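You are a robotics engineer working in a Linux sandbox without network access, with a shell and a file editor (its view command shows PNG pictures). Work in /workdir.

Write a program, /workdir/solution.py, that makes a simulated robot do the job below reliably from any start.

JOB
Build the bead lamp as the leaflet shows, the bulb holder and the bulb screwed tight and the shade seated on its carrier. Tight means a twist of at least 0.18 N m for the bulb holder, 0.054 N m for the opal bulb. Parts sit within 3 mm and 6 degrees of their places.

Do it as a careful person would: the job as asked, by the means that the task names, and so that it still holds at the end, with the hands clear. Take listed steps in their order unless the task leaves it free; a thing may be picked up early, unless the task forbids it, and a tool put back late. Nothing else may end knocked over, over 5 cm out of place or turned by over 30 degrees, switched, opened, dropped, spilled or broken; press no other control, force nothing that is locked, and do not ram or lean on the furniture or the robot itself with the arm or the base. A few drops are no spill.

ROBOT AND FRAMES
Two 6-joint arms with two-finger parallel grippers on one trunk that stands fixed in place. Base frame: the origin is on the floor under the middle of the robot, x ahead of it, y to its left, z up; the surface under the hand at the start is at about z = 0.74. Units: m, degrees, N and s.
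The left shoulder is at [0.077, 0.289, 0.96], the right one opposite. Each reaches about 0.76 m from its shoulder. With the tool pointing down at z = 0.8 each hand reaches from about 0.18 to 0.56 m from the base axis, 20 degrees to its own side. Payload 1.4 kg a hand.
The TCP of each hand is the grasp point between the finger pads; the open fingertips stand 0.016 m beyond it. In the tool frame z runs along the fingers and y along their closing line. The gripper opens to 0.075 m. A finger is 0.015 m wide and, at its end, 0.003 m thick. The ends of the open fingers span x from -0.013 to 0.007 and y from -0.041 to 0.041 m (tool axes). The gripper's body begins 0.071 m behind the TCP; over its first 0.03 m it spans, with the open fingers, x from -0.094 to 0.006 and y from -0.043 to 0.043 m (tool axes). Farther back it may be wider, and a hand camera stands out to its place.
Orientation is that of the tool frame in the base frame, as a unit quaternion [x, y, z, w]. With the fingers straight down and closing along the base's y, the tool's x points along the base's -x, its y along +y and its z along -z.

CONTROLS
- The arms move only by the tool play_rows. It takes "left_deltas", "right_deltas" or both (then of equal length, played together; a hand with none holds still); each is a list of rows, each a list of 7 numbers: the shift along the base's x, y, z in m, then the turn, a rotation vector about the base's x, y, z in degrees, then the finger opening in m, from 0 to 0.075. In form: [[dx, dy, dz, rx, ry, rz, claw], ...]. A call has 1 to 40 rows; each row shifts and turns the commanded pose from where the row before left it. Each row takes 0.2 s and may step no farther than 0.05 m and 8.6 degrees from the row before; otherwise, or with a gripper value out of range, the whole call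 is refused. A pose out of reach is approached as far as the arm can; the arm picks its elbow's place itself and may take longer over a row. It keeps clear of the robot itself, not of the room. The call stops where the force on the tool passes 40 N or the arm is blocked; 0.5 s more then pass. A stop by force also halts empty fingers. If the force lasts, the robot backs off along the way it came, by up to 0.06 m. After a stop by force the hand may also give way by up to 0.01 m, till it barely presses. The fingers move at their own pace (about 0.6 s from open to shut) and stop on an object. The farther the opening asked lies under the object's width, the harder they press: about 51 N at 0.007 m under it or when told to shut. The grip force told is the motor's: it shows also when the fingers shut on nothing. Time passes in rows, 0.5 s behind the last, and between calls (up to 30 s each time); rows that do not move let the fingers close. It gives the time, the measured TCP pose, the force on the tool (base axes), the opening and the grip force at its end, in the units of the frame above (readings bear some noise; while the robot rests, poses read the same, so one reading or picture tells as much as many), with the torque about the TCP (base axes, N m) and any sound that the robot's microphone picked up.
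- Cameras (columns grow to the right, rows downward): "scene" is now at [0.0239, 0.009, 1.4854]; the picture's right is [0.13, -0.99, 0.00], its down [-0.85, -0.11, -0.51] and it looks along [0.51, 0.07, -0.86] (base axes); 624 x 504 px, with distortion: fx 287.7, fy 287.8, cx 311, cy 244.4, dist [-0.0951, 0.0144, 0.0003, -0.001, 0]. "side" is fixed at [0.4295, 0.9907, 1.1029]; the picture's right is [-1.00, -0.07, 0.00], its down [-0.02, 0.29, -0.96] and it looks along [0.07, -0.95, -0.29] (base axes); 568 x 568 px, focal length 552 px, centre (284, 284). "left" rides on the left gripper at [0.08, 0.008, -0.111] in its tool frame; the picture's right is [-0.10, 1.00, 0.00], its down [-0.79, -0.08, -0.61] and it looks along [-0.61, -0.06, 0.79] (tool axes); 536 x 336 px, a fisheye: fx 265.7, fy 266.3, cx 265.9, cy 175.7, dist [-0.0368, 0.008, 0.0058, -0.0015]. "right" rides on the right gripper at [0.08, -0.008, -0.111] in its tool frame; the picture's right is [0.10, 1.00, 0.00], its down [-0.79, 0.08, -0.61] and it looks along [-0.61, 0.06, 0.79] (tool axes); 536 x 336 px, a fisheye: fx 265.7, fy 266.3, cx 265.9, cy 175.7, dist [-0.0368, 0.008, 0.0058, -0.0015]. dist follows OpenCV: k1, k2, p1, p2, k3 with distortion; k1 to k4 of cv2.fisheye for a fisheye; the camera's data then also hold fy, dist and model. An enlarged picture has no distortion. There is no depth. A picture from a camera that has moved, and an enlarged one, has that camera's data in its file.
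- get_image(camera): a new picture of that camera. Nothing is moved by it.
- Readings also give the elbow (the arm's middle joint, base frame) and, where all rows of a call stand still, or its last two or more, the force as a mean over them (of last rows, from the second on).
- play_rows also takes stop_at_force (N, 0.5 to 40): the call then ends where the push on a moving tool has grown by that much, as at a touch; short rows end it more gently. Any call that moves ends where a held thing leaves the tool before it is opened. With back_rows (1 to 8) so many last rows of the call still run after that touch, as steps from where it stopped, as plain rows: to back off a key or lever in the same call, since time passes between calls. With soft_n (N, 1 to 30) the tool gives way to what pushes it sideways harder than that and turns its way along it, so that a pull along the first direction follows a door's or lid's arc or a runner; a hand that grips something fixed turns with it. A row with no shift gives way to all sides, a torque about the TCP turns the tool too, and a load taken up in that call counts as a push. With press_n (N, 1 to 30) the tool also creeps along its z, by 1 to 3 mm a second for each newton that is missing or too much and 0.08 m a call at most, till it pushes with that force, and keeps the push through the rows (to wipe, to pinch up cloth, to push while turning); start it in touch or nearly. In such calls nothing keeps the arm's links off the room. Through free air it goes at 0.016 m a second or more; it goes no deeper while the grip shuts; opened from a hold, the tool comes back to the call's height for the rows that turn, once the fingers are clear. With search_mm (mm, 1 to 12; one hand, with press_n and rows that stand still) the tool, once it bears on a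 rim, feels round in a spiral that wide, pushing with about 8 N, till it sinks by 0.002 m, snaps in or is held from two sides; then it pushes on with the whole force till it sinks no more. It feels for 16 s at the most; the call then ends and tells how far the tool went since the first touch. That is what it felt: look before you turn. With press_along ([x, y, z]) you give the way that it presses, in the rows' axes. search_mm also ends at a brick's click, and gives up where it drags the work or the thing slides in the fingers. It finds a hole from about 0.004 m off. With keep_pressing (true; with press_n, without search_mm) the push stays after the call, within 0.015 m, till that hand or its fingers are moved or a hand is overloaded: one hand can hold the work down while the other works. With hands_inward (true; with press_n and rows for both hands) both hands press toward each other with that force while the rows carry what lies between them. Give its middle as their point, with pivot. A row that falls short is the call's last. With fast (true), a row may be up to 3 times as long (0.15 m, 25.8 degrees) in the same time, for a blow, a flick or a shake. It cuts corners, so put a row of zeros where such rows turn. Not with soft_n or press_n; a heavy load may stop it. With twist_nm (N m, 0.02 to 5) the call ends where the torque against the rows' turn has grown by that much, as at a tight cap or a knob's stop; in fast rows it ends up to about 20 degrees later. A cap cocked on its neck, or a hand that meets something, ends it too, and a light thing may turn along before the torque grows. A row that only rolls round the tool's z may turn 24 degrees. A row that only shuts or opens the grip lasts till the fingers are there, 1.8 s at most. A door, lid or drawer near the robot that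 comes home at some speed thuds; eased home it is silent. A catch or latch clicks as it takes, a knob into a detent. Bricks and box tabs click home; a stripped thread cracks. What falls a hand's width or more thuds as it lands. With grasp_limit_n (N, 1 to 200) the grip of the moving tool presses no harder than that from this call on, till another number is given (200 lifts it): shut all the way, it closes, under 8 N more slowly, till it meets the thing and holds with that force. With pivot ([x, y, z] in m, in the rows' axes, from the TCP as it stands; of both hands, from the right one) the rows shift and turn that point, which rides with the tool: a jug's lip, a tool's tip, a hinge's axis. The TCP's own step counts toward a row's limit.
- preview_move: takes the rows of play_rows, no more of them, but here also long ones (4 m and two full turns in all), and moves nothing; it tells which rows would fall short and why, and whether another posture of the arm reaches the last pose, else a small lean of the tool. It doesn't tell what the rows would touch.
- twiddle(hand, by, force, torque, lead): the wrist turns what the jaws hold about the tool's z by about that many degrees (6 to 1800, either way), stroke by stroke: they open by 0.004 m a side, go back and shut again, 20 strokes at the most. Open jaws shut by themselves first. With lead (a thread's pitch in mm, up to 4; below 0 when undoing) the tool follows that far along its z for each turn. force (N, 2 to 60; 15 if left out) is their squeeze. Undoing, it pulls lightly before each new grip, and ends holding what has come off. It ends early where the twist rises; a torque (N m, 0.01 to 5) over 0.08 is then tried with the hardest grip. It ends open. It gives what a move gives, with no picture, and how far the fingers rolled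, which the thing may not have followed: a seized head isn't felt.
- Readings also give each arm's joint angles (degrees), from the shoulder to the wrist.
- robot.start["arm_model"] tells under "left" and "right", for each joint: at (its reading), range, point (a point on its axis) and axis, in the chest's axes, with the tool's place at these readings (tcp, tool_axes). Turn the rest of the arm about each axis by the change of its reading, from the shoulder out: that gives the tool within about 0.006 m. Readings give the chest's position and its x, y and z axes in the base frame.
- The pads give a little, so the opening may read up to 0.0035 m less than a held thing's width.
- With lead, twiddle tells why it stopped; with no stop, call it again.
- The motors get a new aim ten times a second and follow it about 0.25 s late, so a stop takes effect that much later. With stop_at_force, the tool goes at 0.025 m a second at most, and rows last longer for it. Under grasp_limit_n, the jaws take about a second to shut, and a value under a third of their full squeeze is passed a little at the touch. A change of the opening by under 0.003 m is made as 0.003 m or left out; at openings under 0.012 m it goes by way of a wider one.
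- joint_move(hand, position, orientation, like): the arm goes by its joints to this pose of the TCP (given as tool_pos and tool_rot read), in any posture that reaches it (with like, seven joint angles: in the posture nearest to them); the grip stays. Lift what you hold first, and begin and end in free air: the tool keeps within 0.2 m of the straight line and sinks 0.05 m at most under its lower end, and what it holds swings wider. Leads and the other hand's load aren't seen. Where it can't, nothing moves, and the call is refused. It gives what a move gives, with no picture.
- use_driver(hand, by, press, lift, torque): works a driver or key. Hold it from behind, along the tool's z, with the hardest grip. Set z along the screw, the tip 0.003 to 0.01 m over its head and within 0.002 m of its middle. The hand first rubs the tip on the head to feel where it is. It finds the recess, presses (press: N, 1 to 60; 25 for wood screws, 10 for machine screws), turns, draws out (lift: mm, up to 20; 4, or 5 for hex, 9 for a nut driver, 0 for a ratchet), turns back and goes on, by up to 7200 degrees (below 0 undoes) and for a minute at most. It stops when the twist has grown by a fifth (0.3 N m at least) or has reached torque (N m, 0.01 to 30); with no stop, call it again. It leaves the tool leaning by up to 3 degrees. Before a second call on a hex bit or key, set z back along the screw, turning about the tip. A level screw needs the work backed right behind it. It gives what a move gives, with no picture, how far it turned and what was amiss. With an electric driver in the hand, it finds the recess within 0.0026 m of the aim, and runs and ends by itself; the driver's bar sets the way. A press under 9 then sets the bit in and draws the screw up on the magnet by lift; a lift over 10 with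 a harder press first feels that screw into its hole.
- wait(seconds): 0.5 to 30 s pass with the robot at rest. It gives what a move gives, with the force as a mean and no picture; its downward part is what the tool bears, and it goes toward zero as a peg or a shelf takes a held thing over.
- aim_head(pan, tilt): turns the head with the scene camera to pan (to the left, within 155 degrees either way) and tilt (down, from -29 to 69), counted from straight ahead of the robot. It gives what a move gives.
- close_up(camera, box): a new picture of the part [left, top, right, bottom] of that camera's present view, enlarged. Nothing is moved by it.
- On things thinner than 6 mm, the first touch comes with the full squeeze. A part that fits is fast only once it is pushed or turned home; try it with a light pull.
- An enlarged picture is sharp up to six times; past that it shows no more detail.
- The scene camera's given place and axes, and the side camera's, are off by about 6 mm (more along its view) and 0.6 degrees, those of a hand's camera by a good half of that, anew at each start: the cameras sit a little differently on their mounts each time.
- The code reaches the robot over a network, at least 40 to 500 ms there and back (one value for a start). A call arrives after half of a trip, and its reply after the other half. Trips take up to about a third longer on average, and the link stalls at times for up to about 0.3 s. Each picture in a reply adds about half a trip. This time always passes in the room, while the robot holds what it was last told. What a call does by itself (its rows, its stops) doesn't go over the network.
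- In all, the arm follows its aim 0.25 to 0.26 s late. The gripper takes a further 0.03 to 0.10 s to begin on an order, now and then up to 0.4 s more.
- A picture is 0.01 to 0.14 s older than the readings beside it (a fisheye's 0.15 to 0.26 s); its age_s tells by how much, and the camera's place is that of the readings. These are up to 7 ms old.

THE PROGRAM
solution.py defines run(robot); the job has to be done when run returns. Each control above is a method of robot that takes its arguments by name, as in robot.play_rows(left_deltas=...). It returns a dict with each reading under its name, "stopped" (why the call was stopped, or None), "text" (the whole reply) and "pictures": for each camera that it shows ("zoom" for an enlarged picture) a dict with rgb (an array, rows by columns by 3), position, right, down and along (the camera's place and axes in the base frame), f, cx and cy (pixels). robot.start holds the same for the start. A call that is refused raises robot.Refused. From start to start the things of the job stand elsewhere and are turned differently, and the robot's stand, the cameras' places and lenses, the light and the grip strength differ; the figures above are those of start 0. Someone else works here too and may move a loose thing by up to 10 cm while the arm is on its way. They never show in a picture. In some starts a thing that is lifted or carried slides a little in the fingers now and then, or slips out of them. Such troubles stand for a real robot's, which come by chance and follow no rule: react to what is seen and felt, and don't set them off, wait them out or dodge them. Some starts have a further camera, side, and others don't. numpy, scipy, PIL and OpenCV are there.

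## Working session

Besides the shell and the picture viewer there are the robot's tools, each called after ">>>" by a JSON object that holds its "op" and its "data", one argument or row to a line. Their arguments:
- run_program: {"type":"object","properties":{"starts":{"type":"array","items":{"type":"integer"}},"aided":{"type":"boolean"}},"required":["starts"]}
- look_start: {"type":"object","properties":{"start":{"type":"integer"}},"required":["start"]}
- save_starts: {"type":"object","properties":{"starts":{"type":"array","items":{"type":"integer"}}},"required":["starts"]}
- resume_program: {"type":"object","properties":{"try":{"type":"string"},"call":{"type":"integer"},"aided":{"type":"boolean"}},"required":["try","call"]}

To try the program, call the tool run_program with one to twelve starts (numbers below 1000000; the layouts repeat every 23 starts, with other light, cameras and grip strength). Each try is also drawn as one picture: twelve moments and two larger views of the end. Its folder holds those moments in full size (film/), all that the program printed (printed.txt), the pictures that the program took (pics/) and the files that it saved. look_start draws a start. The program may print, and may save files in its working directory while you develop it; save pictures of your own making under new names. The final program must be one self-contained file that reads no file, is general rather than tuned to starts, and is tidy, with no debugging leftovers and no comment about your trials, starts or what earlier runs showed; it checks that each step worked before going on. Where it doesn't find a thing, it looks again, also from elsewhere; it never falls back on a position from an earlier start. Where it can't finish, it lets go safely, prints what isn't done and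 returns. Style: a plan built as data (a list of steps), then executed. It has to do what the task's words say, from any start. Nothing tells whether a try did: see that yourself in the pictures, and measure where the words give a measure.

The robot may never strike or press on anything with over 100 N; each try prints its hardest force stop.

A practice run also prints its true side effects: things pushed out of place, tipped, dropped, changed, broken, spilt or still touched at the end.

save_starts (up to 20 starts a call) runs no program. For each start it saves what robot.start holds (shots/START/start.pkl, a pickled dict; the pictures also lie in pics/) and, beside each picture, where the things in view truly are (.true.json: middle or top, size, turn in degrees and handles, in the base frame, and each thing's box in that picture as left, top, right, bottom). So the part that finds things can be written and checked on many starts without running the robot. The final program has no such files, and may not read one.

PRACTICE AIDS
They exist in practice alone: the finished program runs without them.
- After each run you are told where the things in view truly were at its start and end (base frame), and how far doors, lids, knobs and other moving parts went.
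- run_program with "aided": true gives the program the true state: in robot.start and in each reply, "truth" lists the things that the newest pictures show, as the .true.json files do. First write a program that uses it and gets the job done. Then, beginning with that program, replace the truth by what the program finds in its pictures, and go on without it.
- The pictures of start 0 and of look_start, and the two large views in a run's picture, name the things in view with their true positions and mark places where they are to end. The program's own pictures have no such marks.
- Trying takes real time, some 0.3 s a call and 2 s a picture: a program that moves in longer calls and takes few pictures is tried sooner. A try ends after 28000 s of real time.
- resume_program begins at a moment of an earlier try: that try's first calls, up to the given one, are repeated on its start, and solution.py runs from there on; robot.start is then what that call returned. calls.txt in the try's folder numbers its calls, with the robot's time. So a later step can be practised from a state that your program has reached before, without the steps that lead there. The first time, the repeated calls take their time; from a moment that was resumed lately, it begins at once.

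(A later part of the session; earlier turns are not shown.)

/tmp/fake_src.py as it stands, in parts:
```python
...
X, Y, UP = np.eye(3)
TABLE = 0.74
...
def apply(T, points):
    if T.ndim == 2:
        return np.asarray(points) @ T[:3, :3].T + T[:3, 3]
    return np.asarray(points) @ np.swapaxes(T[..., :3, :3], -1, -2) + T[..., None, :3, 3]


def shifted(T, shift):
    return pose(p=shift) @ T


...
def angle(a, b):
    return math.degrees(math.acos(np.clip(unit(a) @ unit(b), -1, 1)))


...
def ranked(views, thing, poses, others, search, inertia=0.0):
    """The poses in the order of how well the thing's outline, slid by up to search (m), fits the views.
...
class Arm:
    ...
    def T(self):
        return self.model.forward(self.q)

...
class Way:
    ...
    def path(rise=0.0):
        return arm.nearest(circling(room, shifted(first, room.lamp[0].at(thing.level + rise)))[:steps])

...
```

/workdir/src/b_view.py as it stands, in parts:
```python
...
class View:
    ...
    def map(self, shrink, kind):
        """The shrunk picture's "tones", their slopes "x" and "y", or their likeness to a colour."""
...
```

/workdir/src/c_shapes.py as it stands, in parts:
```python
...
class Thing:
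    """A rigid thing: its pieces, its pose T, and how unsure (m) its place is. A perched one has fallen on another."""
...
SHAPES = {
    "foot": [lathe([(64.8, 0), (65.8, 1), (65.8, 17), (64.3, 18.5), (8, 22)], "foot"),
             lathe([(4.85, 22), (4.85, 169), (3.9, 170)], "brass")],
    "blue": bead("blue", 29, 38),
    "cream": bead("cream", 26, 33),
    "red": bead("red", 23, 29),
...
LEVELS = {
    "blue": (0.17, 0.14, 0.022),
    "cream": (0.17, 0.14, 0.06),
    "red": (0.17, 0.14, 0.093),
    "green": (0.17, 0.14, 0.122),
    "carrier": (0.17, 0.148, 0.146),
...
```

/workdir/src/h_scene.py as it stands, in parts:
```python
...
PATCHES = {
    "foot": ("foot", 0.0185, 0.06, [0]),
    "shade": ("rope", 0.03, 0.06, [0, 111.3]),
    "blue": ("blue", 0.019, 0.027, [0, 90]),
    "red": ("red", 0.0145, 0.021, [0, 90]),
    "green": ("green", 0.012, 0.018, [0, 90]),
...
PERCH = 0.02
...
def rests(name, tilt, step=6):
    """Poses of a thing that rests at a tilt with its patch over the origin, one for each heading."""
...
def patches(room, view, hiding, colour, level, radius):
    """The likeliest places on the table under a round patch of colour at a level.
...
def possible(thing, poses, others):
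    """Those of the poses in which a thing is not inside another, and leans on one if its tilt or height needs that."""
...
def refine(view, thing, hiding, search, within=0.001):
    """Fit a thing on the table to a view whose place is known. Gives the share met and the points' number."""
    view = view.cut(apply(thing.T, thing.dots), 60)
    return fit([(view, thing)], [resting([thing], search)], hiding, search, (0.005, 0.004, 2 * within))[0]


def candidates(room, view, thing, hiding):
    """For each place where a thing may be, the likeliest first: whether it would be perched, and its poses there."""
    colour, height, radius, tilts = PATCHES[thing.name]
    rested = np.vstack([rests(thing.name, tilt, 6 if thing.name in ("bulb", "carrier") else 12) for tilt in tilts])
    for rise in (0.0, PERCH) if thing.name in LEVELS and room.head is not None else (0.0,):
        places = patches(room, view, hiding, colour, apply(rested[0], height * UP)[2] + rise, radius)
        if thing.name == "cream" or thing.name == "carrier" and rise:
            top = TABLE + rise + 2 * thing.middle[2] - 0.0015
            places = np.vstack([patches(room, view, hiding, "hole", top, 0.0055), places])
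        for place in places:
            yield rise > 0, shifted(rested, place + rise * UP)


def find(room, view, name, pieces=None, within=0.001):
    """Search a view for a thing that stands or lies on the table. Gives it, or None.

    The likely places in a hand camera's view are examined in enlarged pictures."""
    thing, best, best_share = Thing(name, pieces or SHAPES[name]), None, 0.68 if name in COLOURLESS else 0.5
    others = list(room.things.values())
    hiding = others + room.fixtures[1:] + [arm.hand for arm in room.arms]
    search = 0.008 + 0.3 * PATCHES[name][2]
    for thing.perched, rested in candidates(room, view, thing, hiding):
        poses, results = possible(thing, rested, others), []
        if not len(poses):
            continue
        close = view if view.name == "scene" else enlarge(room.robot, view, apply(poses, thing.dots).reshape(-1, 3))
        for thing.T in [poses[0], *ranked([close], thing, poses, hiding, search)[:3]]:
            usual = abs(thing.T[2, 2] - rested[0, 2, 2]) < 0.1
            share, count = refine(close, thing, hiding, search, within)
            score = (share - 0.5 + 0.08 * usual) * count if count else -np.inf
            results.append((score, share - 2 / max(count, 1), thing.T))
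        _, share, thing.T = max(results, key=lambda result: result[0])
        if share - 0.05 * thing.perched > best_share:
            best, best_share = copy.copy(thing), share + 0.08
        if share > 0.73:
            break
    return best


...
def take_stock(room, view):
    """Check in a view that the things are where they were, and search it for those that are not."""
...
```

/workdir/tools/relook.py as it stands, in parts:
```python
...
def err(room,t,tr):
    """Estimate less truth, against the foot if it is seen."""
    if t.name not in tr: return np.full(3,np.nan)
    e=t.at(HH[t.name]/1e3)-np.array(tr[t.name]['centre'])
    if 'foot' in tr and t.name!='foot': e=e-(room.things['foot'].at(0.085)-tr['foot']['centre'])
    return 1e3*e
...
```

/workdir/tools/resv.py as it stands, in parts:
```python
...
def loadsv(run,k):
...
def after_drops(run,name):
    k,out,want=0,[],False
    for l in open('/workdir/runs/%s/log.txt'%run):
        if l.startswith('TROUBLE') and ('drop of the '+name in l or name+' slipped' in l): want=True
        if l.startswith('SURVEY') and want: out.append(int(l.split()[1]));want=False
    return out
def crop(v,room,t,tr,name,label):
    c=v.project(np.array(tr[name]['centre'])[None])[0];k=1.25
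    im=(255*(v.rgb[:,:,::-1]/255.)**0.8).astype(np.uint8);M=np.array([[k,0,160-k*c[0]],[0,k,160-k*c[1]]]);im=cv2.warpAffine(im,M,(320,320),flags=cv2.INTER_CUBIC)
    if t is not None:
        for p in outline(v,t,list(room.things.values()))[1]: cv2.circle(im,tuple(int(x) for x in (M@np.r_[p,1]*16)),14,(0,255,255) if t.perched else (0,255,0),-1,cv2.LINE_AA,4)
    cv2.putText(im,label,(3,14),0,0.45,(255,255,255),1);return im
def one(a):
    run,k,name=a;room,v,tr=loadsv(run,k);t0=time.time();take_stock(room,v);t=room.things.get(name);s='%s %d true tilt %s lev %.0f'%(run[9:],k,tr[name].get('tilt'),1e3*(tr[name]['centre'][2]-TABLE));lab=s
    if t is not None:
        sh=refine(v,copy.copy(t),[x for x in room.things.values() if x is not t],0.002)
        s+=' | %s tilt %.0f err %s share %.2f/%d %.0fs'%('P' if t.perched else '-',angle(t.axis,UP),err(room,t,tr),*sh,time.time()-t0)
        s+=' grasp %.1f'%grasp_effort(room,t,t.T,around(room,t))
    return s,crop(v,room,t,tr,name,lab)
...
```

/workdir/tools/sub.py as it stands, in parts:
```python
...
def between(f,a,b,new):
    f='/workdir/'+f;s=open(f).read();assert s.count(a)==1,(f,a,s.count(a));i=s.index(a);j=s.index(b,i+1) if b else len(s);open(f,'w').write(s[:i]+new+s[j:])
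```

View /workdir/view/a.png

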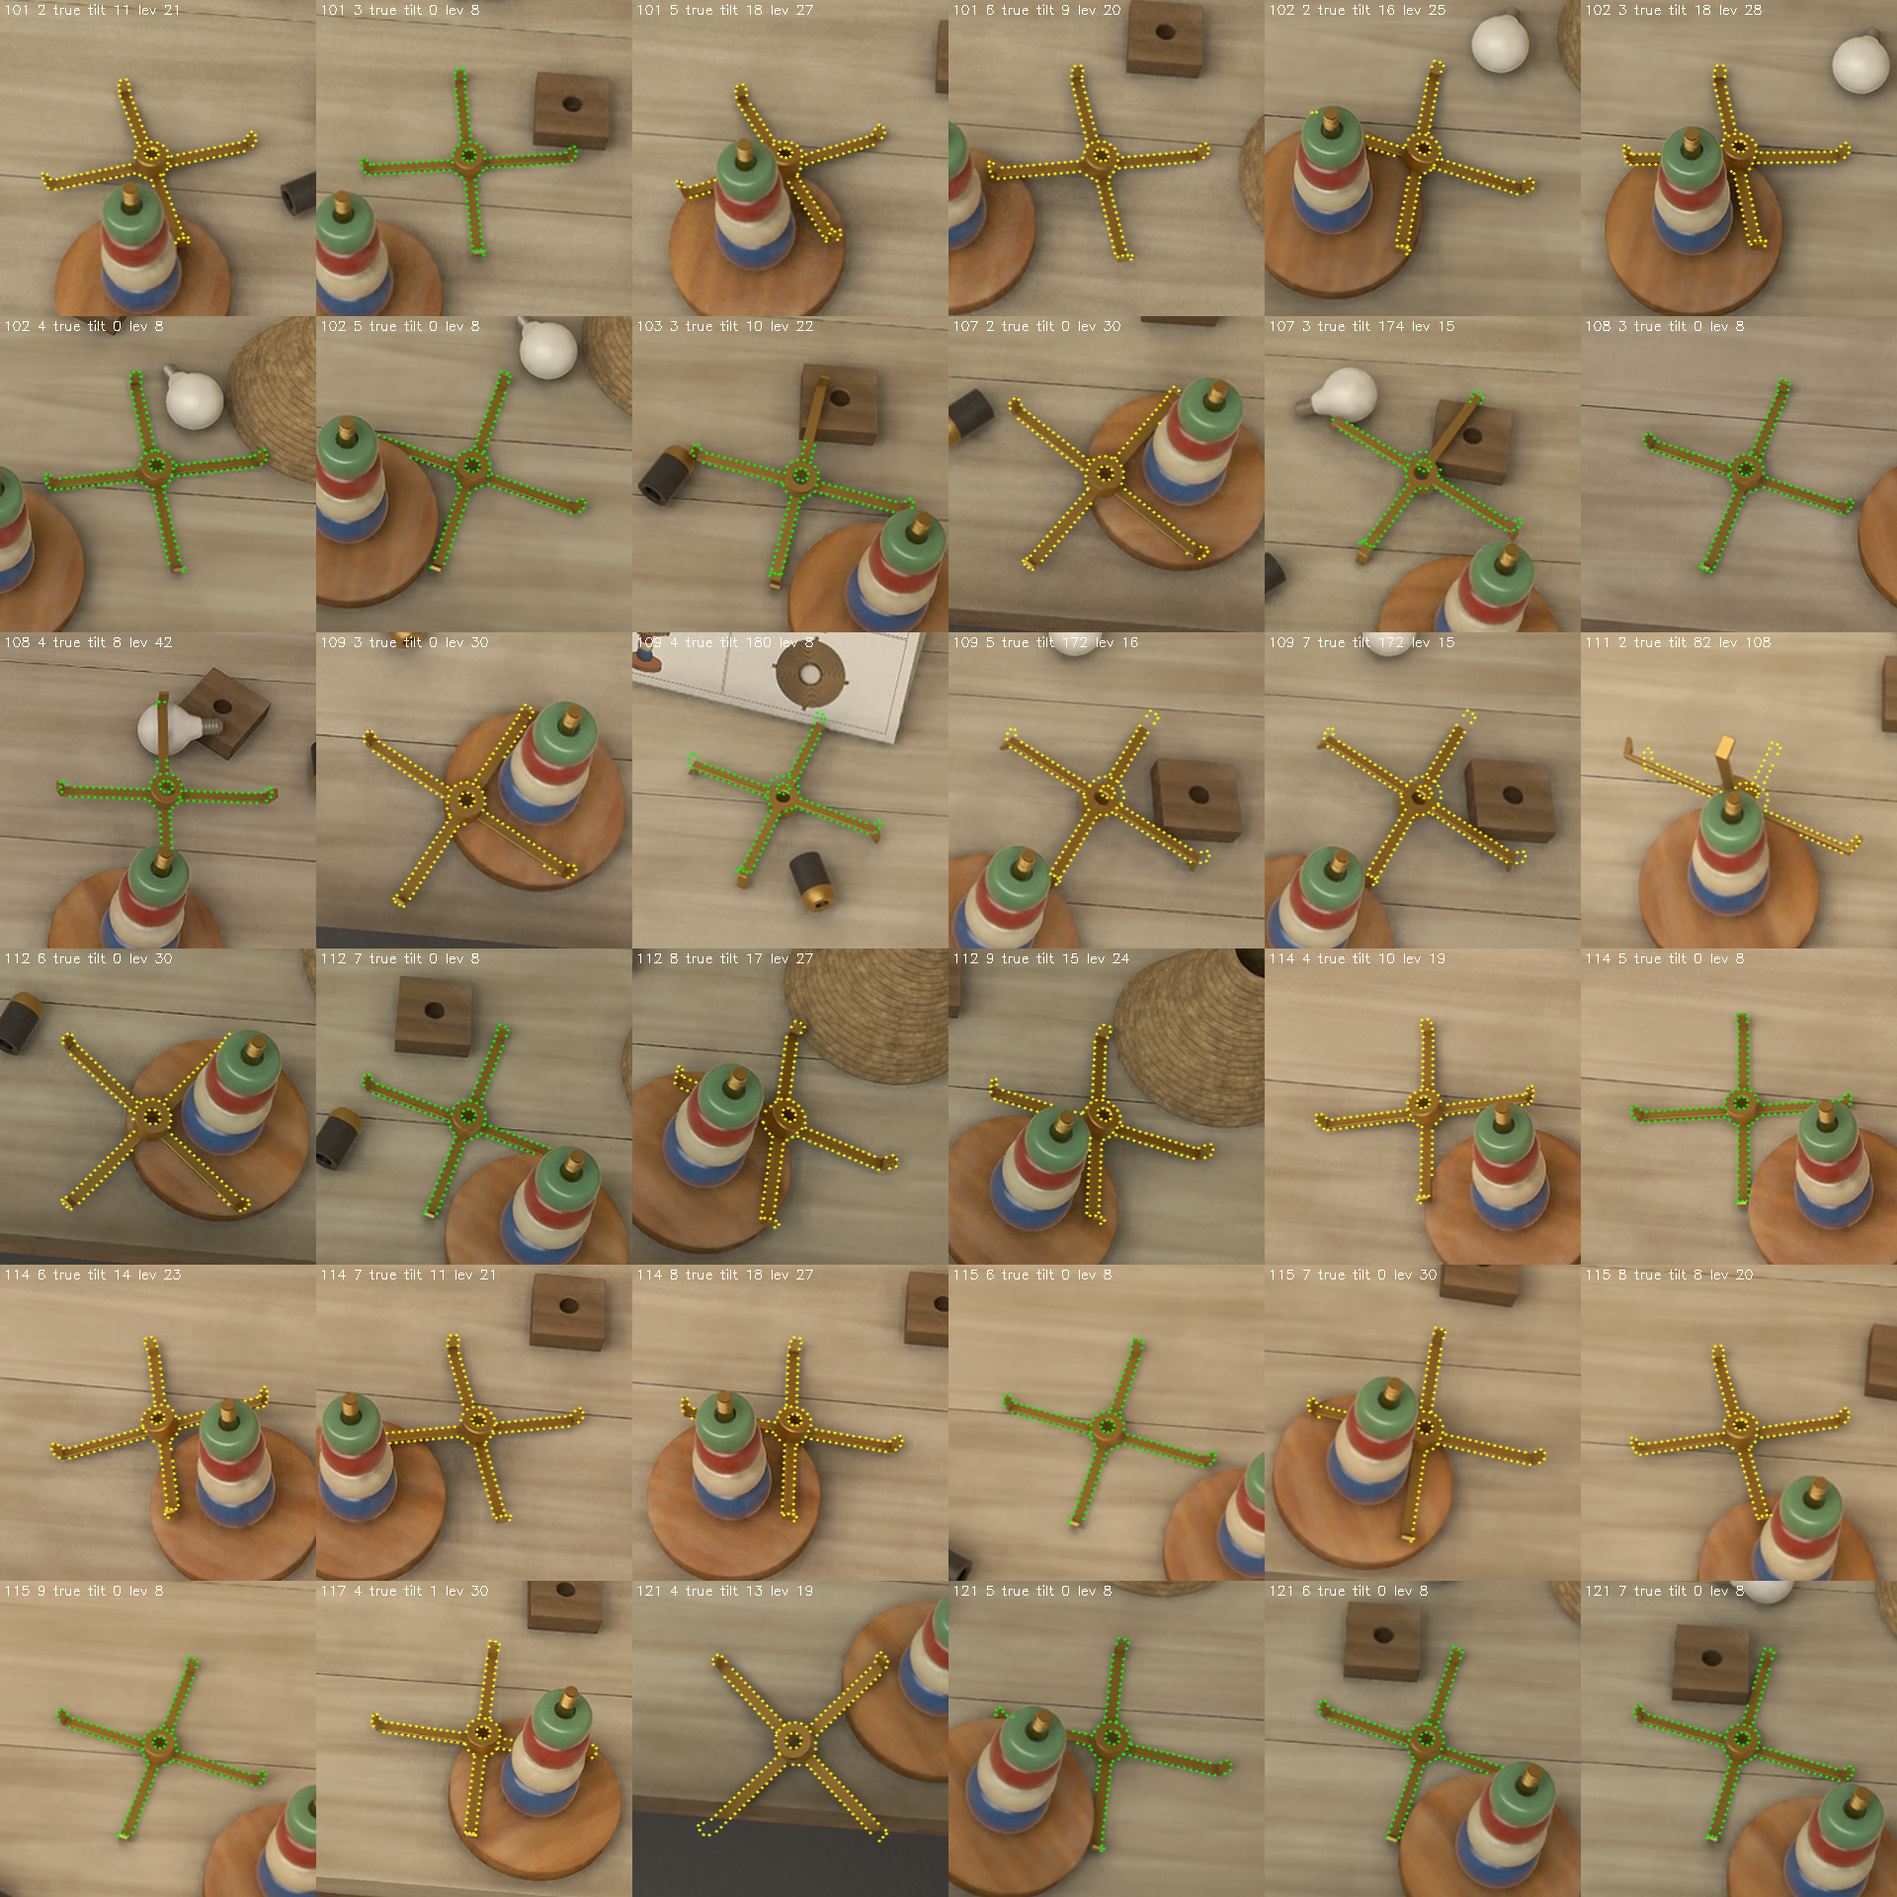

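```bash
cd /workdir; sed -i 's/\[x for x in room.things.values() if x is not t\],0.002)/[x for x in room.things.values() if x is not t],0.003)/; s/\[0\];k=1.25/[0];k=0.7 if name=="shade" else 1.25/' tools/resv.py; rm -f view/a.png; python3 tools/resv.py shade 042; for s in 112 114 121 102; do echo == $s; grep -A400 "test drop of the shade" runs/042_start$s/log.txt | grep -E "^(>>|TROUBLE|SURVEY|TRUTH|look)" | cut -c1-330 | head -32; done
```

```text
102 6 true tilt 112 lev 49 | - tilt 111 err [-15.  -26.    0.6] share 0.51/107 3s grasp 0.3
102 12 true tilt 0 lev 66 | - tilt 0 err [ 1.   0.8 -0. ] share 0.92/119 1s grasp 0.3
112 10 true tilt 112 lev 49 | - tilt 111 err [-2.1 -0.3  0.5] share 0.93/106 1s grasp 0.7
112 11 true tilt 112 lev 49
114 10 true tilt 111 lev 49 | - tilt 111 err [-3.9 -0.4  0.5] share 0.88/105 1s grasp 0.4
114 12 true tilt 112 lev 49 | - tilt 111 err [-2.7 -0.5  0.5] share 0.92/105 1s grasp 1.1
115 10 true tilt 112 lev 49 | - tilt 111 err [ 0.2 -1.5  0.5] share 0.97/96 1s grasp 0.2
115 11 true tilt 112 lev 49 | - tilt 111 err [-9.9 -4.9  0.5] share 0.88/106 1s grasp 0.4
121 10 true tilt 112 lev 49 | - tilt 111 err [-5.3  0.5  0.6] share 0.96/107 1s grasp 0.7
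121 11 true tilt 112 lev 49
== 112
TROUBLE t=1214 test drop of the shade @ cover>hover>call_watcher
>> recover 
>> free_hand  right
>> free_hand  left
TRUTH {'foot': [0.286, -0.113, 0.825, 0], 'shade': [0.405, 0.065, 0.789, 112], 'block': [0.47, -0.03, 0.751, 0]}
SURVEY 10 front 0.202 {'block': [0.46, -0.024, 0.751, 0], 'foot': [0.276, -0.108, 0.825, 0], 'shade': [0.393, 0.07, 0.79, 111]} 1.3s
>> take  left shade  
look123 l [2.0, 0.5, 0.6, -0.0, -0.3, 0.1] sha94 blo94 foo94   0.2s | bul off [-0.0, 0.0] lev 187.0 tilt 0.0 ERR [-0.1, 0.0, 0.0] tilt 0 yaw -74.0/37.0 ft 0
look124 l [0.4, 0.0, 0.1, 0.0, -0.0, 0.0] sha91 blo99   0.1s | bul off [0.0, -0.0] lev 187.0 tilt 0.0 ERR [0.0, -0.0, -0.0] tilt 0 yaw -74.0/37.0 ft 0
look125 l [0.3, -0.2, 0.4, -0.0, -0.0, 0.0] sha67 blo100 grip [-2.5, 0.6, 24.8, -0.0, -10.9, -0.1]  0.1s 
TROUBLE t=1253 test drop of the shade @ cover>hover>call_watcher
>> recover 
>> free_hand  right
>> free_hand  left
TRUTH {'foot': [0.286, -0.113, 0.825, 0], 'shade': [0.536, -0.369, 0.789, 112], 'block': [0.47, -0.03, 0.751, 0]}
SURVEY 11 front 0.202 {'block': [0.459, -0.024, 0.751, 0], 'foot': [0.277, -0.108, 0.825, 0]} 3.7s
TRUTH {'foot': [0.286, -0.113, 0.825, 0], 'shade': [0.536, -0.369, 0.789, 112], 'block': [0.47, -0.03, 0.751, 0]}
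SURVEY 12 front 0.202 {'block': [0.459, -0.024, 0.751, 0], 'foot': [0.277, -0.108, 0.825, 0]} 3.8s
>> search_lamp  
>> search_table  
look126 r [-0.4, -0.0, -0.8, 0.2, 0.1, 0.0] blo96 foo100 car78   0.1s | bul off [0.0, 0.1] lev 187.0 tilt 0.0 ERR [-0.0, 0.1, 0.1] tilt 0 yaw -74.0/37.0 ft 0
look127 r [-0.5, -0.1, -0.3, -0.0, 0.1, 0.1] blo76   0.0s | bul off [-0.0, 0.0] lev 187.0 tilt 0.0 ERR [-0.0, -0.0, -0.0] tilt 0 yaw -74.0/37.0 ft 0
>> nudge  shade
look128 r [-0.1, -0.4, -0.7, -0.1, -0.0, 0.1] sha73 foo67 car23  {'sha': [1.2, -1.8, 0.5]} 0.2s | bul off [-0.0, -0.0] lev 187.0 tilt 0.0 ERR [-0.1, 0.1, -0.0] tilt 0 yaw -74.0/37.0 ft 0
look129 r [0.2, 0.2, 0.1, 0.0, -0.0, 0.0] sha62 car20   0.5s | bul off [0.0, -0.0] lev 187.0 tilt 0.0 ERR [-0.0, 0.0, -0.0] tilt 0 yaw -74.0/37.0 ft 0
TRUTH {'foot': [0.286, -0.113, 0.825, 0], 'shade': [0.481, -0.259, 0.788, 111], 'block': [0.47, -0.03, 0.751, 0]}
SURVEY 13 front 0.202 {'block': [0.46, -0.024, 0.751, 0], 'foot': [0.277, -0.108, 0.825, 0]} 4.3s
>> search_lamp  
>> search_table  
look130 r [-0.4, 0.1, -0.7, 0.1, 0.1, 0.1] blo96 foo100 car84   0.2s | bul off [0.0, 0.1] lev 187.0 tilt 0.0 ERR [-0.0, 0.1, 0.0] tilt 0 yaw -74.0/37.0 ft 0
TROUBLE t=1332 no hand can get the shade to its place @ cover>hover>fetch>start
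>> recover 
== 114
TROUBLE t=1344 test drop of the shade @ cover>hover>call_watcher
>> recover 
>> free_hand  right
>> free_hand  left
TRUTH {'foot': [0.338, 0.074, 0.825, 0], 'shade': [0.569, -0.163, 0.789, 111], 'block': [0.52, -0.08, 0.751, 0]}
SURVEY 10 front 0.256 {'foot': [0.337, 0.073, 0.825, 0], 'block': [0.518, -0.082, 0.751, 0], 'shade': [0.564, -0.165, 0.79, 111]} 1.4s
>> take  right shade  
look113 r [1.4, -1.4, 1.6, 0.1, -0.2, -0.2] foo86 sha67 cre90 car27 blo63 blu47 hol92 bul93 red83  {'sha': [2.4, -1.1, 0.1]} 0.6s | bul off [0.0, -0.0] lev 187.0 tilt 1.4 ERR [-0.3, -0.8, 0.0] tilt 0 yaw 86.0/69.0 ft 0
look114 r [0.2, -0.6, 0.0, -0.2, -0.1, -0.0] foo84 sha54 cre93 car38 blo61 blu53 hol90 bul93 red92   1.1s | bul off [-0.0, -0.0] lev 187.0 tilt 0.4 ERR [-0.2, -0.1, -0.0] tilt 0 yaw 86.0/69.0 ft 0
look115 r [-0.1, -0.9, 0.3, -0.1, 0.1, -0.1] foo59 gre80 sha43 cre91 car39 blo67 blu47 hol93 bul100 red83 grip [10.8, -2.6, 19.4, 0.1, 10.4, 0.1]  1.0s 
look116 r [-0.0, -0.1, 0.2, -0.0, 0.0, -0.0] foo75 gre80 sha45 cre92 car31 blo79 blu47 hol79 bul94 red75 grip [-4.4, 0.4, 3.3, -0.0, -2.2, -0.0]  1.0s 
TROUBLE t=1378 the shade doesn't show in the fingers @ cover>hover>fetch>take>see_held
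>> recover 
>> free_hand  right
>> put_down  right 
look117 r [0.0, 0.0, 0.0, 0.0, 0.0, 0.0] sha70 grip [-1.9, 0.9, -0.8, -0.3, -0.0, -0.2]  0.1s 
look118 r [1.4, 1.3, 0.7, 0.5, -0.4, -0.0] blo100 sha94   0.1s | bul off [0.0, 0.0] lev 187.0 tilt 0.0 ERR [0.0, 0.0, -0.0] tilt 0 yaw 86.0/69.0 ft 0
>> free_hand  left
TRUTH {'foot': [0.338, 0.074, 0.825, 0], 'shade': [0.422, -0.318, 0.806, 0], 'block': [0.52, -0.08, 0.751, 0]}
SURVEY 11 front 0.256 {'foot': [0.336, 0.073, 0.825, 0], 'block': [0.518, -0.082, 0.751, 0], 'shade': [0.418, -0.32, 0.806, 0]} 0.6s
>> take  right shade  
look119 r [-0.3, 0.4, -0.5, 0.2, -0.0, 0.0] blo90 sha93  {'sha': [0.8, -1.2, 0.0]} 0.1s | bul off [0.0, 0.0] lev 187.0 tilt 0.0 ERR [0.0, 0.0, -0.0] tilt 0 yaw 86.0/69.0 ft 0
look120 r [0.5, -0.0, 0.1, 0.1, -0.1, -0.0] blo97 sha85   0.1s | bul off [0.0, 0.0] lev 187.0 tilt 0.0 ERR [0.0, 0.0, -0.0] tilt 0 yaw 86.0/69.0 ft 0
look121 r [-0.1, 0.2, 0.0, 0.0, 0.0, 0.0] blo85 sha90 grip [5.1, 1.1, -4.6, -0.1, 2.3, 0.1]  0.1s 
TROUBLE t=1436 test drop of the shade @ cover>hover>call_watcher
>> recover 
>> free_hand  right
>> free_hand  left
TRUTH {'foot': [0.338, 0.074, 0.825, 0], 'shade': [0.482, -0.219, 0.789, 112], 'block': [0.52, -0.08, 0.751, 0]}
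SURVEY 12 front 0.256 {'foot': [0.336, 0.073, 0.825, 0], 'block': [0.518, -0.082, 0.751, 0], 'shade': [0.478, -0.22, 0.79, 111]} 1.5s
TROUBLE t=1440 no hand can get the shade to its place @ cover>hover>fetch>start
>> recover 
== 121
TROUBLE t=1456 test drop of the shade @ cover>hover>call_watcher
>> recover 
>> free_hand  right
>> free_hand  left
TRUTH {'foot': [0.291, -0.116, 0.825, 0], 'shade': [0.427, 0.23, 0.789, 112], 'block': [0.47, -0.029, 0.751, 0]}
SURVEY 10 front 0.212 {'block': [0.468, -0.032, 0.751, 0], 'foot': [0.29, -0.12, 0.825, 0], 'shade': [0.421, 0.227, 0.79, 111]} 1.4s
>> take  left shade  
look144 l [0.5, 0.1, -0.1, -0.2, -0.1, 0.0] sha95 gre92 car88 hol94 red90   0.3s | bul off [0.0, -0.0] lev 187.0 tilt 0.0 ERR [0.0, -0.0, -0.0] tilt 0 yaw 156.0/-147.0 ft 0
look145 l [0.2, 0.0, 0.0, -0.0, -0.0, 0.0] sha94 gre100 cre92 foo86 car81 red90   0.2s | bul off [-0.0, 0.0] lev 187.0 tilt 0.0 ERR [-0.2, -0.2, -0.0] tilt 0 yaw 156.0/-147.0 ft 0
look146 l [0.0, 0.0, 0.0, 0.0, 0.0, 0.0] sha93 grip [1.0, 0.1, -0.7, 0.0, 0.6, 0.4]  0.1s 
TROUBLE t=1504 test drop of the shade @ cover>hover>call_watcher
>> recover 
>> free_hand  right
>> free_hand  left
TRUTH {'foot': [0.291, -0.116, 0.825, 0], 'shade': [0.432, -0.19, 0.789, 112], 'block': [0.47, -0.029, 0.751, 0]}
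SURVEY 11 front 0.212 {'block': [0.468, -0.032, 0.751, 0], 'foot': [0.29, -0.12, 0.825, 0]} 3.6s
TRUTH {'foot': [0.291, -0.116, 0.825, 0], 'shade': [0.432, -0.19, 0.789, 112], 'block': [0.47, -0.029, 0.751, 0]}
SURVEY 12 front 0.212 {'block': [0.468, -0.032, 0.751, 0], 'foot': [0.29, -0.12, 0.825, 0]} 3.4s
>> search_lamp  
>> search_table  
look147 r [0.4, 0.2, -0.2, 0.1, -0.0, 0.0] foo100 blo67 car73   0.2s | bul off [0.0, 0.0] lev 187.0 tilt 0.0 ERR [0.0, 0.1, 0.0] tilt 0 yaw 156.0/-147.0 ft 0
look148 r [0.0, -0.1, 0.0, 0.0, -0.0, -0.0] blo62   0.1s | bul off [-0.0, -0.0] lev 187.0 tilt 0.0 ERR [0.0, -0.0, -0.0] tilt 0 yaw 156.0/-147.0 ft 0
>> take  right shade  
look149 r [4.2, -3.8, -2.2, -0.6, -1.0, 0.0] foo73 blu58 cre0 sha65  {'foo': [-1.7, 2.4, 0.3], 'sha': [-2.1, -7.6, -0.0]} 0.4s | bul off [0.2, -0.2] lev 187.1 tilt 0.0 ERR [0.2, -0.6, -0.2] tilt 0 yaw 156.0/-147.0 ft 0
look150 r [0.2, -0.6, -0.2, -0.0, -0.0, -0.0] foo32 blu65 cre27 sha43  {'sha': [0.1, 1.8, 0.2]} 0.7s | bul off [-0.0, 0.0] lev 187.0 tilt 0.0 ERR [-0.0, 0.0, -0.0] tilt 0 yaw 156.0/-147.0 ft 0
TROUBLE t=1545 the shade is not where it was @ cover>hover>fetch>take
>> recover 
>> free_hand  right
>> free_hand  left
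TRUTH {'foot': [0.291, -0.116, 0.825, 0], 'shade': [0.437, -0.174, 0.789, 112], 'block': [0.47, -0.029, 0.751, 0]}
SURVEY 13 front 0.212 {'block': [0.468, -0.032, 0.751, 0], 'foot': [0.288, -0.118, 0.825, 0]} 3.4s
TRUTH {'foot': [0.291, -0.116, 0.825, 0], 'shade': [0.437, -0.174, 0.789, 112], 'block': [0.47, -0.029, 0.751, 0]}
== 102
TROUBLE t=1154 test drop of the shade @ cover>hover>call_watcher
>> recover 
>> free_hand  right
>> free_hand  left
TRUTH {'foot': [0.302, 0.033, 0.825, 0], 'shade': [0.52, -0.119, 0.789, 112], 'block': [0.563, -0.035, 0.751, 0]}
SURVEY 6 front 0.226 {'foot': [0.305, 0.033, 0.825, 0], 'block': [0.566, -0.034, 0.751, 0], 'shade': [0.508, -0.145, 0.79, 111]} 3.7s
>> take  right shade  
look120 r [2.1, -2.2, 0.4, -0.2, -0.1, -0.4] foo66 car24 cre75 gre73 hol69 sha26 blu38 bul86 red87   1.1s | bul off [-0.0, 0.0] lev 186.9 tilt 1.0 ERR [0.4, 0.4, -0.1] tilt 0 yaw 71.0/172.0 ft 0
TROUBLE t=1173 the shade is not where it was @ cover>hover>fetch>take
>> recover 
>> free_hand  right
>> free_hand  left
TRUTH {'foot': [0.302, 0.033, 0.825, 0], 'shade': [0.52, -0.119, 0.789, 112], 'block': [0.564, -0.034, 0.751, 0]}
SURVEY 7 front 0.226 {'foot': [0.305, 0.033, 0.825, 0], 'block': [0.565, -0.034, 0.751, 0], 'shade': [0.497, -0.139, 0.81, 115, 'P']} 3.5s
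>> take  right shade  
look121 r [0.6, -0.9, -0.2, -0.1, 0.2, -0.2] foo64 car19 cre88 gre73 hol76 blo0 blu43 bul93 sha31 red80   1.4s | bul off [-0.0, -0.0] lev 186.9 tilt 1.6 ERR [0.7, -0.7, -0.1] tilt 0 yaw 71.0/172.0 ft 0
TROUBLE t=1190 the shade is not where it was @ cover>hover>fetch>take
>> recover 
>> free_hand  right
>> free_hand  left
TRUTH {'foot': [0.302, 0.033, 0.825, 0], 'shade': [0.52, -0.119, 0.789, 112], 'block': [0.564, -0.034, 0.751, 0]}
SURVEY 8 front 0.226 {'foot': [0.305, 0.034, 0.825, 0], 'block': [0.565, -0.034, 0.751, 0]} 3.1s
TRUTH {'foot': [0.302, 0.033, 0.825, 0], 'shade': [0.52, -0.119, 0.789, 112], 'block': [0.564, -0.034, 0.751, 0]}
SURVEY 9 front 0.226 {'foot': [0.305, 0.034, 0.825, 0], 'block': [0.565, -0.034, 0.751, 0]} 2.9s
>> search_lamp  
>> search_table  
look122 r [0.0, 0.0, 0.0, 0.0, 0.0, 0.0] foo20 blo37   0.1s | bul off [-0.0, -0.0] lev 187.0 tilt 0.0 ERR [-0.0, -0.0, -0.0] tilt 0 yaw 71.0/172.0 ft 0
look123 r [-1.7, 0.6, -1.1, 0.1, 0.3, 0.2] blo41   0.1s | bul off [-0.0, -0.0] lev 187.0 tilt 0.0 ERR [-0.0, -0.0, -0.0] tilt 0 yaw 71.0/172.0 ft 0
look124 r [-0.0, 0.3, -0.4, 0.0, -0.0, 0.0] foo79 car90 gre42 blo74 red67   0.1s | bul off [-0.0, 0.0] lev 187.0 tilt 0.0 ERR [-0.0, 0.0, -0.0] tilt 0 yaw 71.0/172.0 ft 0
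look125 r [-0.5, 0.2, 0.4, 0.1, 0.0, 0.1] foo100 car80 cre92 hol58 blo75 blu71 bul83 red83   0.2s | bul off [0.0, 0.0] lev 187.0 tilt 1.3 ERR [0.6, 0.6, 0.0] tilt 0 yaw 71.0/172.0 ft 0
>> nudge  shade
look126 r [-0.4, 0.7, -0.1, -0.1, 0.2, 0.0] foo73 car25 sha96 hol71 bul93  {'sha': [-1.0, 1.3, -0.1]} 0.3s | bul off [0.0, -0.1] lev 187.1 tilt 2.6 ERR [0.9, -1.4, 0.1] tilt 0 yaw 71.0/172.0 ft 0
```

View /workdir/view/a.png

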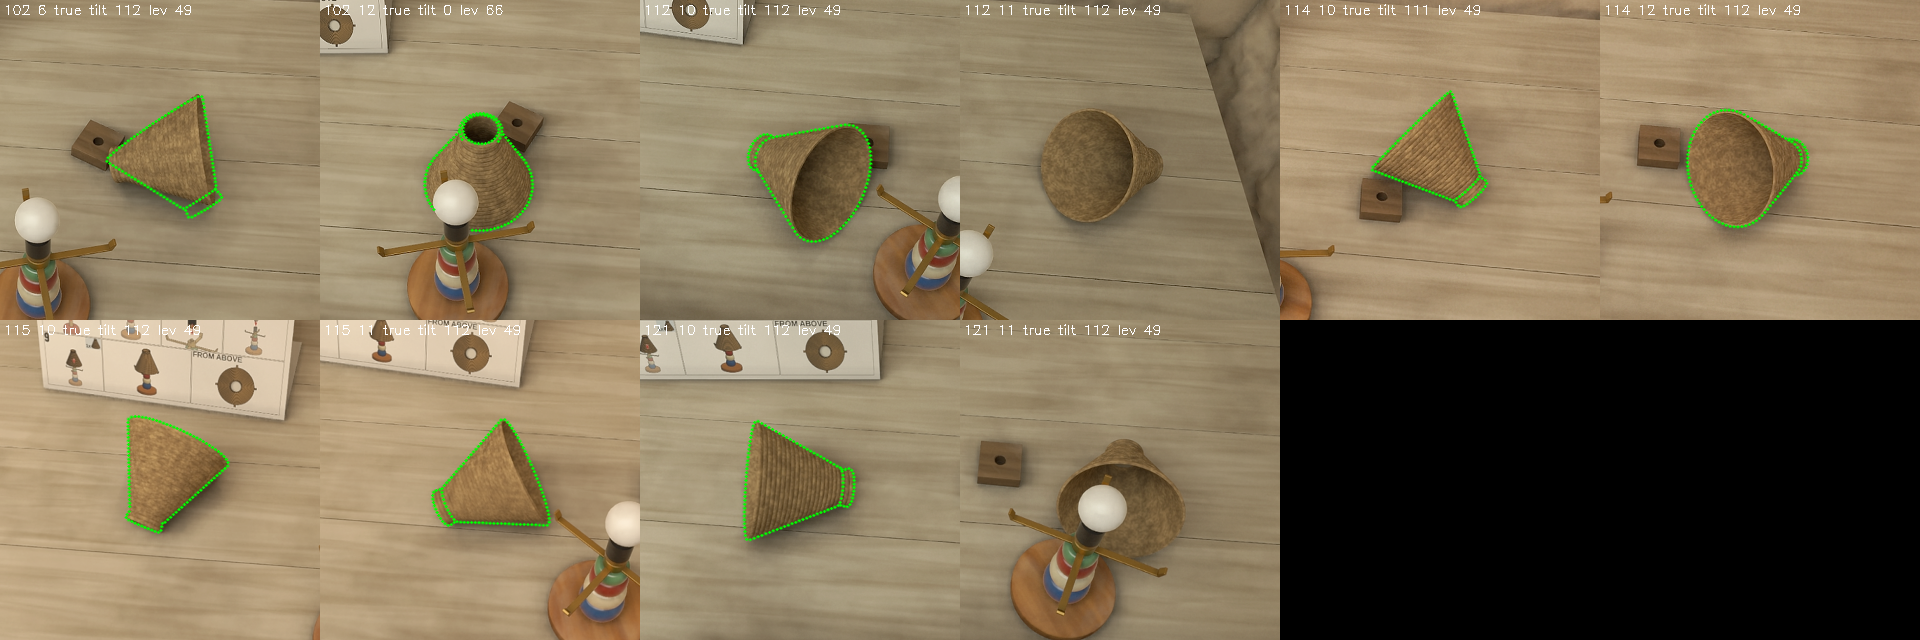

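```bash
cd /workdir; python3 - <<'EOF'
import sys;sys.path.insert(0,'tools')
from sub import *
between('src/h_scene.py','def candidates(','def find(room','''def candidates(room, view, thing, hiding):
    """For each place where a thing may be, the likeliest first: whether it would be perched, and its poses there."""
    colour, height, radius, tilts = PATCHES[thing.name]
    rested = np.vstack([rests(thing.name, tilt, 6 if thing.name in ("bulb", "carrier") else 12) for tilt in tilts])
    levels, eye = apply(rested, height * UP[None])[:, 0, 2:], view.T[:3, 3]
    for rise in (0.0, PERCH) if thing.name in LEVELS and room.head is not None else (0.0,):
        level = levels[0, 0] + rise
        places = patches(room, view, hiding, colour, level, radius)
        if thing.name == "cream" or thing.name == "carrier" and rise:
            top = TABLE + rise + 2 * thing.middle[2] - 0.0015
            places = np.vstack([patches(room, view, hiding, "hole", top, 0.0055), places])
        for place in places:
            parallax = (levels - levels[0]) / (eye[2] - level) * (eye - place) * [1, 1, 0]
            yield rise > 0, shifted(rested, place + parallax + rise * UP)


''')
EOF
cat > /tmp/sh.py <<'EOF'
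import sys;sys.path.insert(0,'/workdir/tools')
from resv import *
def job(a):
    run,k,name=a;room,v,tr=loadsv(run,k);room.things.pop(name,None);take_stock(room,v);room.things.pop(name,None)
    thing=Thing(name,SHAPES[name]);others=list(room.things.values());hiding=others+room.fixtures[1:]+[x.hand for x in room.arms];search=0.008+0.3*PATCHES[name][2];out={False:[],True:[]}
    for thing.perched,rested in candidates(room,v,thing,hiding):
        poses=possible(thing,rested,others)
        if not len(poses) or np.linalg.norm(poses[0,:2,3]-tr[name]['centre'][:2])>0.09: continue
        for thing.T in [poses[0],*ranked([v],thing,poses,hiding,search)[:3]]:
            sh,c=refine(v,thing,hiding,search);out[thing.perched].append(((sh-.5)*c,sh,c,angle(thing.axis,UP),np.linalg.norm(err(room,thing,tr))))
    return '%s %d true %s lev %.0f '%(run[9:],k,tr[name]['tilt'],1e3*(tr[name]['centre'][2]-TABLE))+' | '.join('%.2f/%d tilt %.0f err %.0f'%max(o)[1:] if o else '-' for o in out.values())
import multiprocessing as mp
name=sys.argv[1];jobs=[(os.path.basename(r),k,name) for r in sorted(glob.glob('/workdir/runs/042*')) for k in after_drops(os.path.basename(r),name)]
for s in mp.Pool(2).map(job,jobs): print(s)
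EOF
time python3 /tmp/sh.py shade; time python3 /tmp/sh.py carrier
```

```text
102 6 true 112 lev 49 0.58/107 tilt 111 err 30 | 0.34/118 tilt 1 err 21
102 12 true 0 lev 66 0.92/119 tilt 0 err 1 | 0.92/119 tilt 0 err 3
112 10 true 112 lev 49 0.93/106 tilt 111 err 2 | 0.40/135 tilt 1 err 81
112 11 true 112 lev 49 0.99/105 tilt 111 err 2 | -
114 10 true 111 lev 49 0.90/105 tilt 111 err 4 | 0.45/113 tilt 2 err 22
114 12 true 112 lev 49 0.92/105 tilt 111 err 3 | -
115 10 true 112 lev 49 0.97/96 tilt 111 err 2 | -
115 11 true 112 lev 49 0.87/106 tilt 111 err 11 | -
121 10 true 112 lev 49 0.96/107 tilt 111 err 5 | -
121 11 true 112 lev 49 0.93/88 tilt 112 err 3 | -
101 2 true 11 lev 21 0.41/118 tilt 0 err 15 | 0.96/127 tilt 11 err 1
101 3 true 0 lev 8 0.99/137 tilt 0 err 1 | 0.90/143 tilt 2 err 3
101 5 true 18 lev 27 0.47/66 tilt 0 err 19 | 0.92/114 tilt 18 err 2
101 6 true 9 lev 20 0.55/132 tilt 0 err 13 | 0.97/143 tilt 9 err 2
102 2 true 16 lev 25 0.40/81 tilt 0 err 18 | 0.91/116 tilt 16 err 3
102 3 true 18 lev 28 0.39/75 tilt 0 err 20 | 0.97/119 tilt 18 err 2
102 4 true 0 lev 8 0.98/143 tilt 0 err 2 | 0.97/143 tilt 0 err 2
102 5 true 0 lev 8 0.96/133 tilt 0 err 1 | 0.96/137 tilt 0 err 3
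103 3 true 10 lev 22 0.79/121 tilt 0 err 17 | 0.97/149 tilt 11 err 2
107 2 true 0 lev 30 0.10/110 tilt 0 err 36 | 0.94/131 tilt 2 err 3
107 3 true 174 lev 15 0.75/111 tilt 0 err 13 | 0.72/152 tilt 12 err 16
108 3 true 0 lev 8 0.99/146 tilt 0 err 2 | -
108 4 true 8 lev 42 0.79/103 tilt 0 err 40 | 0.95/120 tilt 8 err 4
109 3 true 0 lev 30 0.18/139 tilt 0 err 90 | 0.88/155 tilt 1 err 3
109 4 true 180 lev 8 0.75/118 tilt 0 err 8 | 0.37/139 tilt 17 err 21
109 5 true 172 lev 16 0.49/138 tilt 0 err 16 | 0.71/146 tilt 6 err 13
109 7 true 172 lev 15 0.47/139 tilt 0 err 15 | 0.73/146 tilt 7 err 14
111 2 true 82 lev 108 0.07/84 tilt 0 err 112 | 0.60/92 tilt 37 err 87
112 6 true 0 lev 30 0.29/85 tilt 0 err 27 | 0.90/134 tilt 2 err 3
112 7 true 0 lev 8 0.98/131 tilt 0 err 1 | 0.97/131 tilt 0 err 4
112 8 true 17 lev 27 0.23/143 tilt 0 err 83 | 0.92/127 tilt 17 err 1
112 9 true 15 lev 24 0.30/92 tilt 0 err 16 | 0.90/134 tilt 15 err 1
114 4 true 10 lev 19 0.49/127 tilt 0 err 13 | 0.99/130 tilt 10 err 2
114 5 true 0 lev 8 0.94/130 tilt 0 err 2 | 0.94/128 tilt 0 err 2
114 6 true 14 lev 23 0.20/88 tilt 0 err 17 | 0.96/121 tilt 14 err 2
114 7 true 11 lev 21 0.48/122 tilt 0 err 14 | 0.95/131 tilt 11 err 2
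114 8 true 18 lev 27 0.11/82 tilt 0 err 84 | 0.93/107 tilt 18 err 2
115 6 true 0 lev 8 0.97/138 tilt 0 err 1 | 0.97/138 tilt 0 err 2
115 7 true 0 lev 30 0.17/120 tilt 0 err 89 | 0.95/108 tilt 0 err 3
115 8 true 8 lev 20 0.73/128 tilt 0 err 14 | 0.97/137 tilt 9 err 1
115 9 true 0 lev 8 0.96/138 tilt 0 err 1 | 0.42/149 tilt 7 err 23
117 4 true 1 lev 30 0.21/133 tilt 0 err 87 | 0.95/118 tilt 1 err 3
121 4 true 13 lev 19 0.57/144 tilt 0 err 11 | 0.88/162 tilt 13 err 4
121 5 true 0 lev 8 0.97/120 tilt 0 err 3 | 0.97/120 tilt 0 err 4
121 6 true 0 lev 8 0.95/128 tilt 0 err 3 | 0.95/128 tilt 0 err 5
121 7 true 0 lev 8 0.99/139 tilt 0 err 2 | 0.98/141 tilt 0 err 3
real	0m14.526s
user	0m24.897s
sys	0m0.277s

real	2m18.108s
user	4m28.057s
sys	0m0.557s
```

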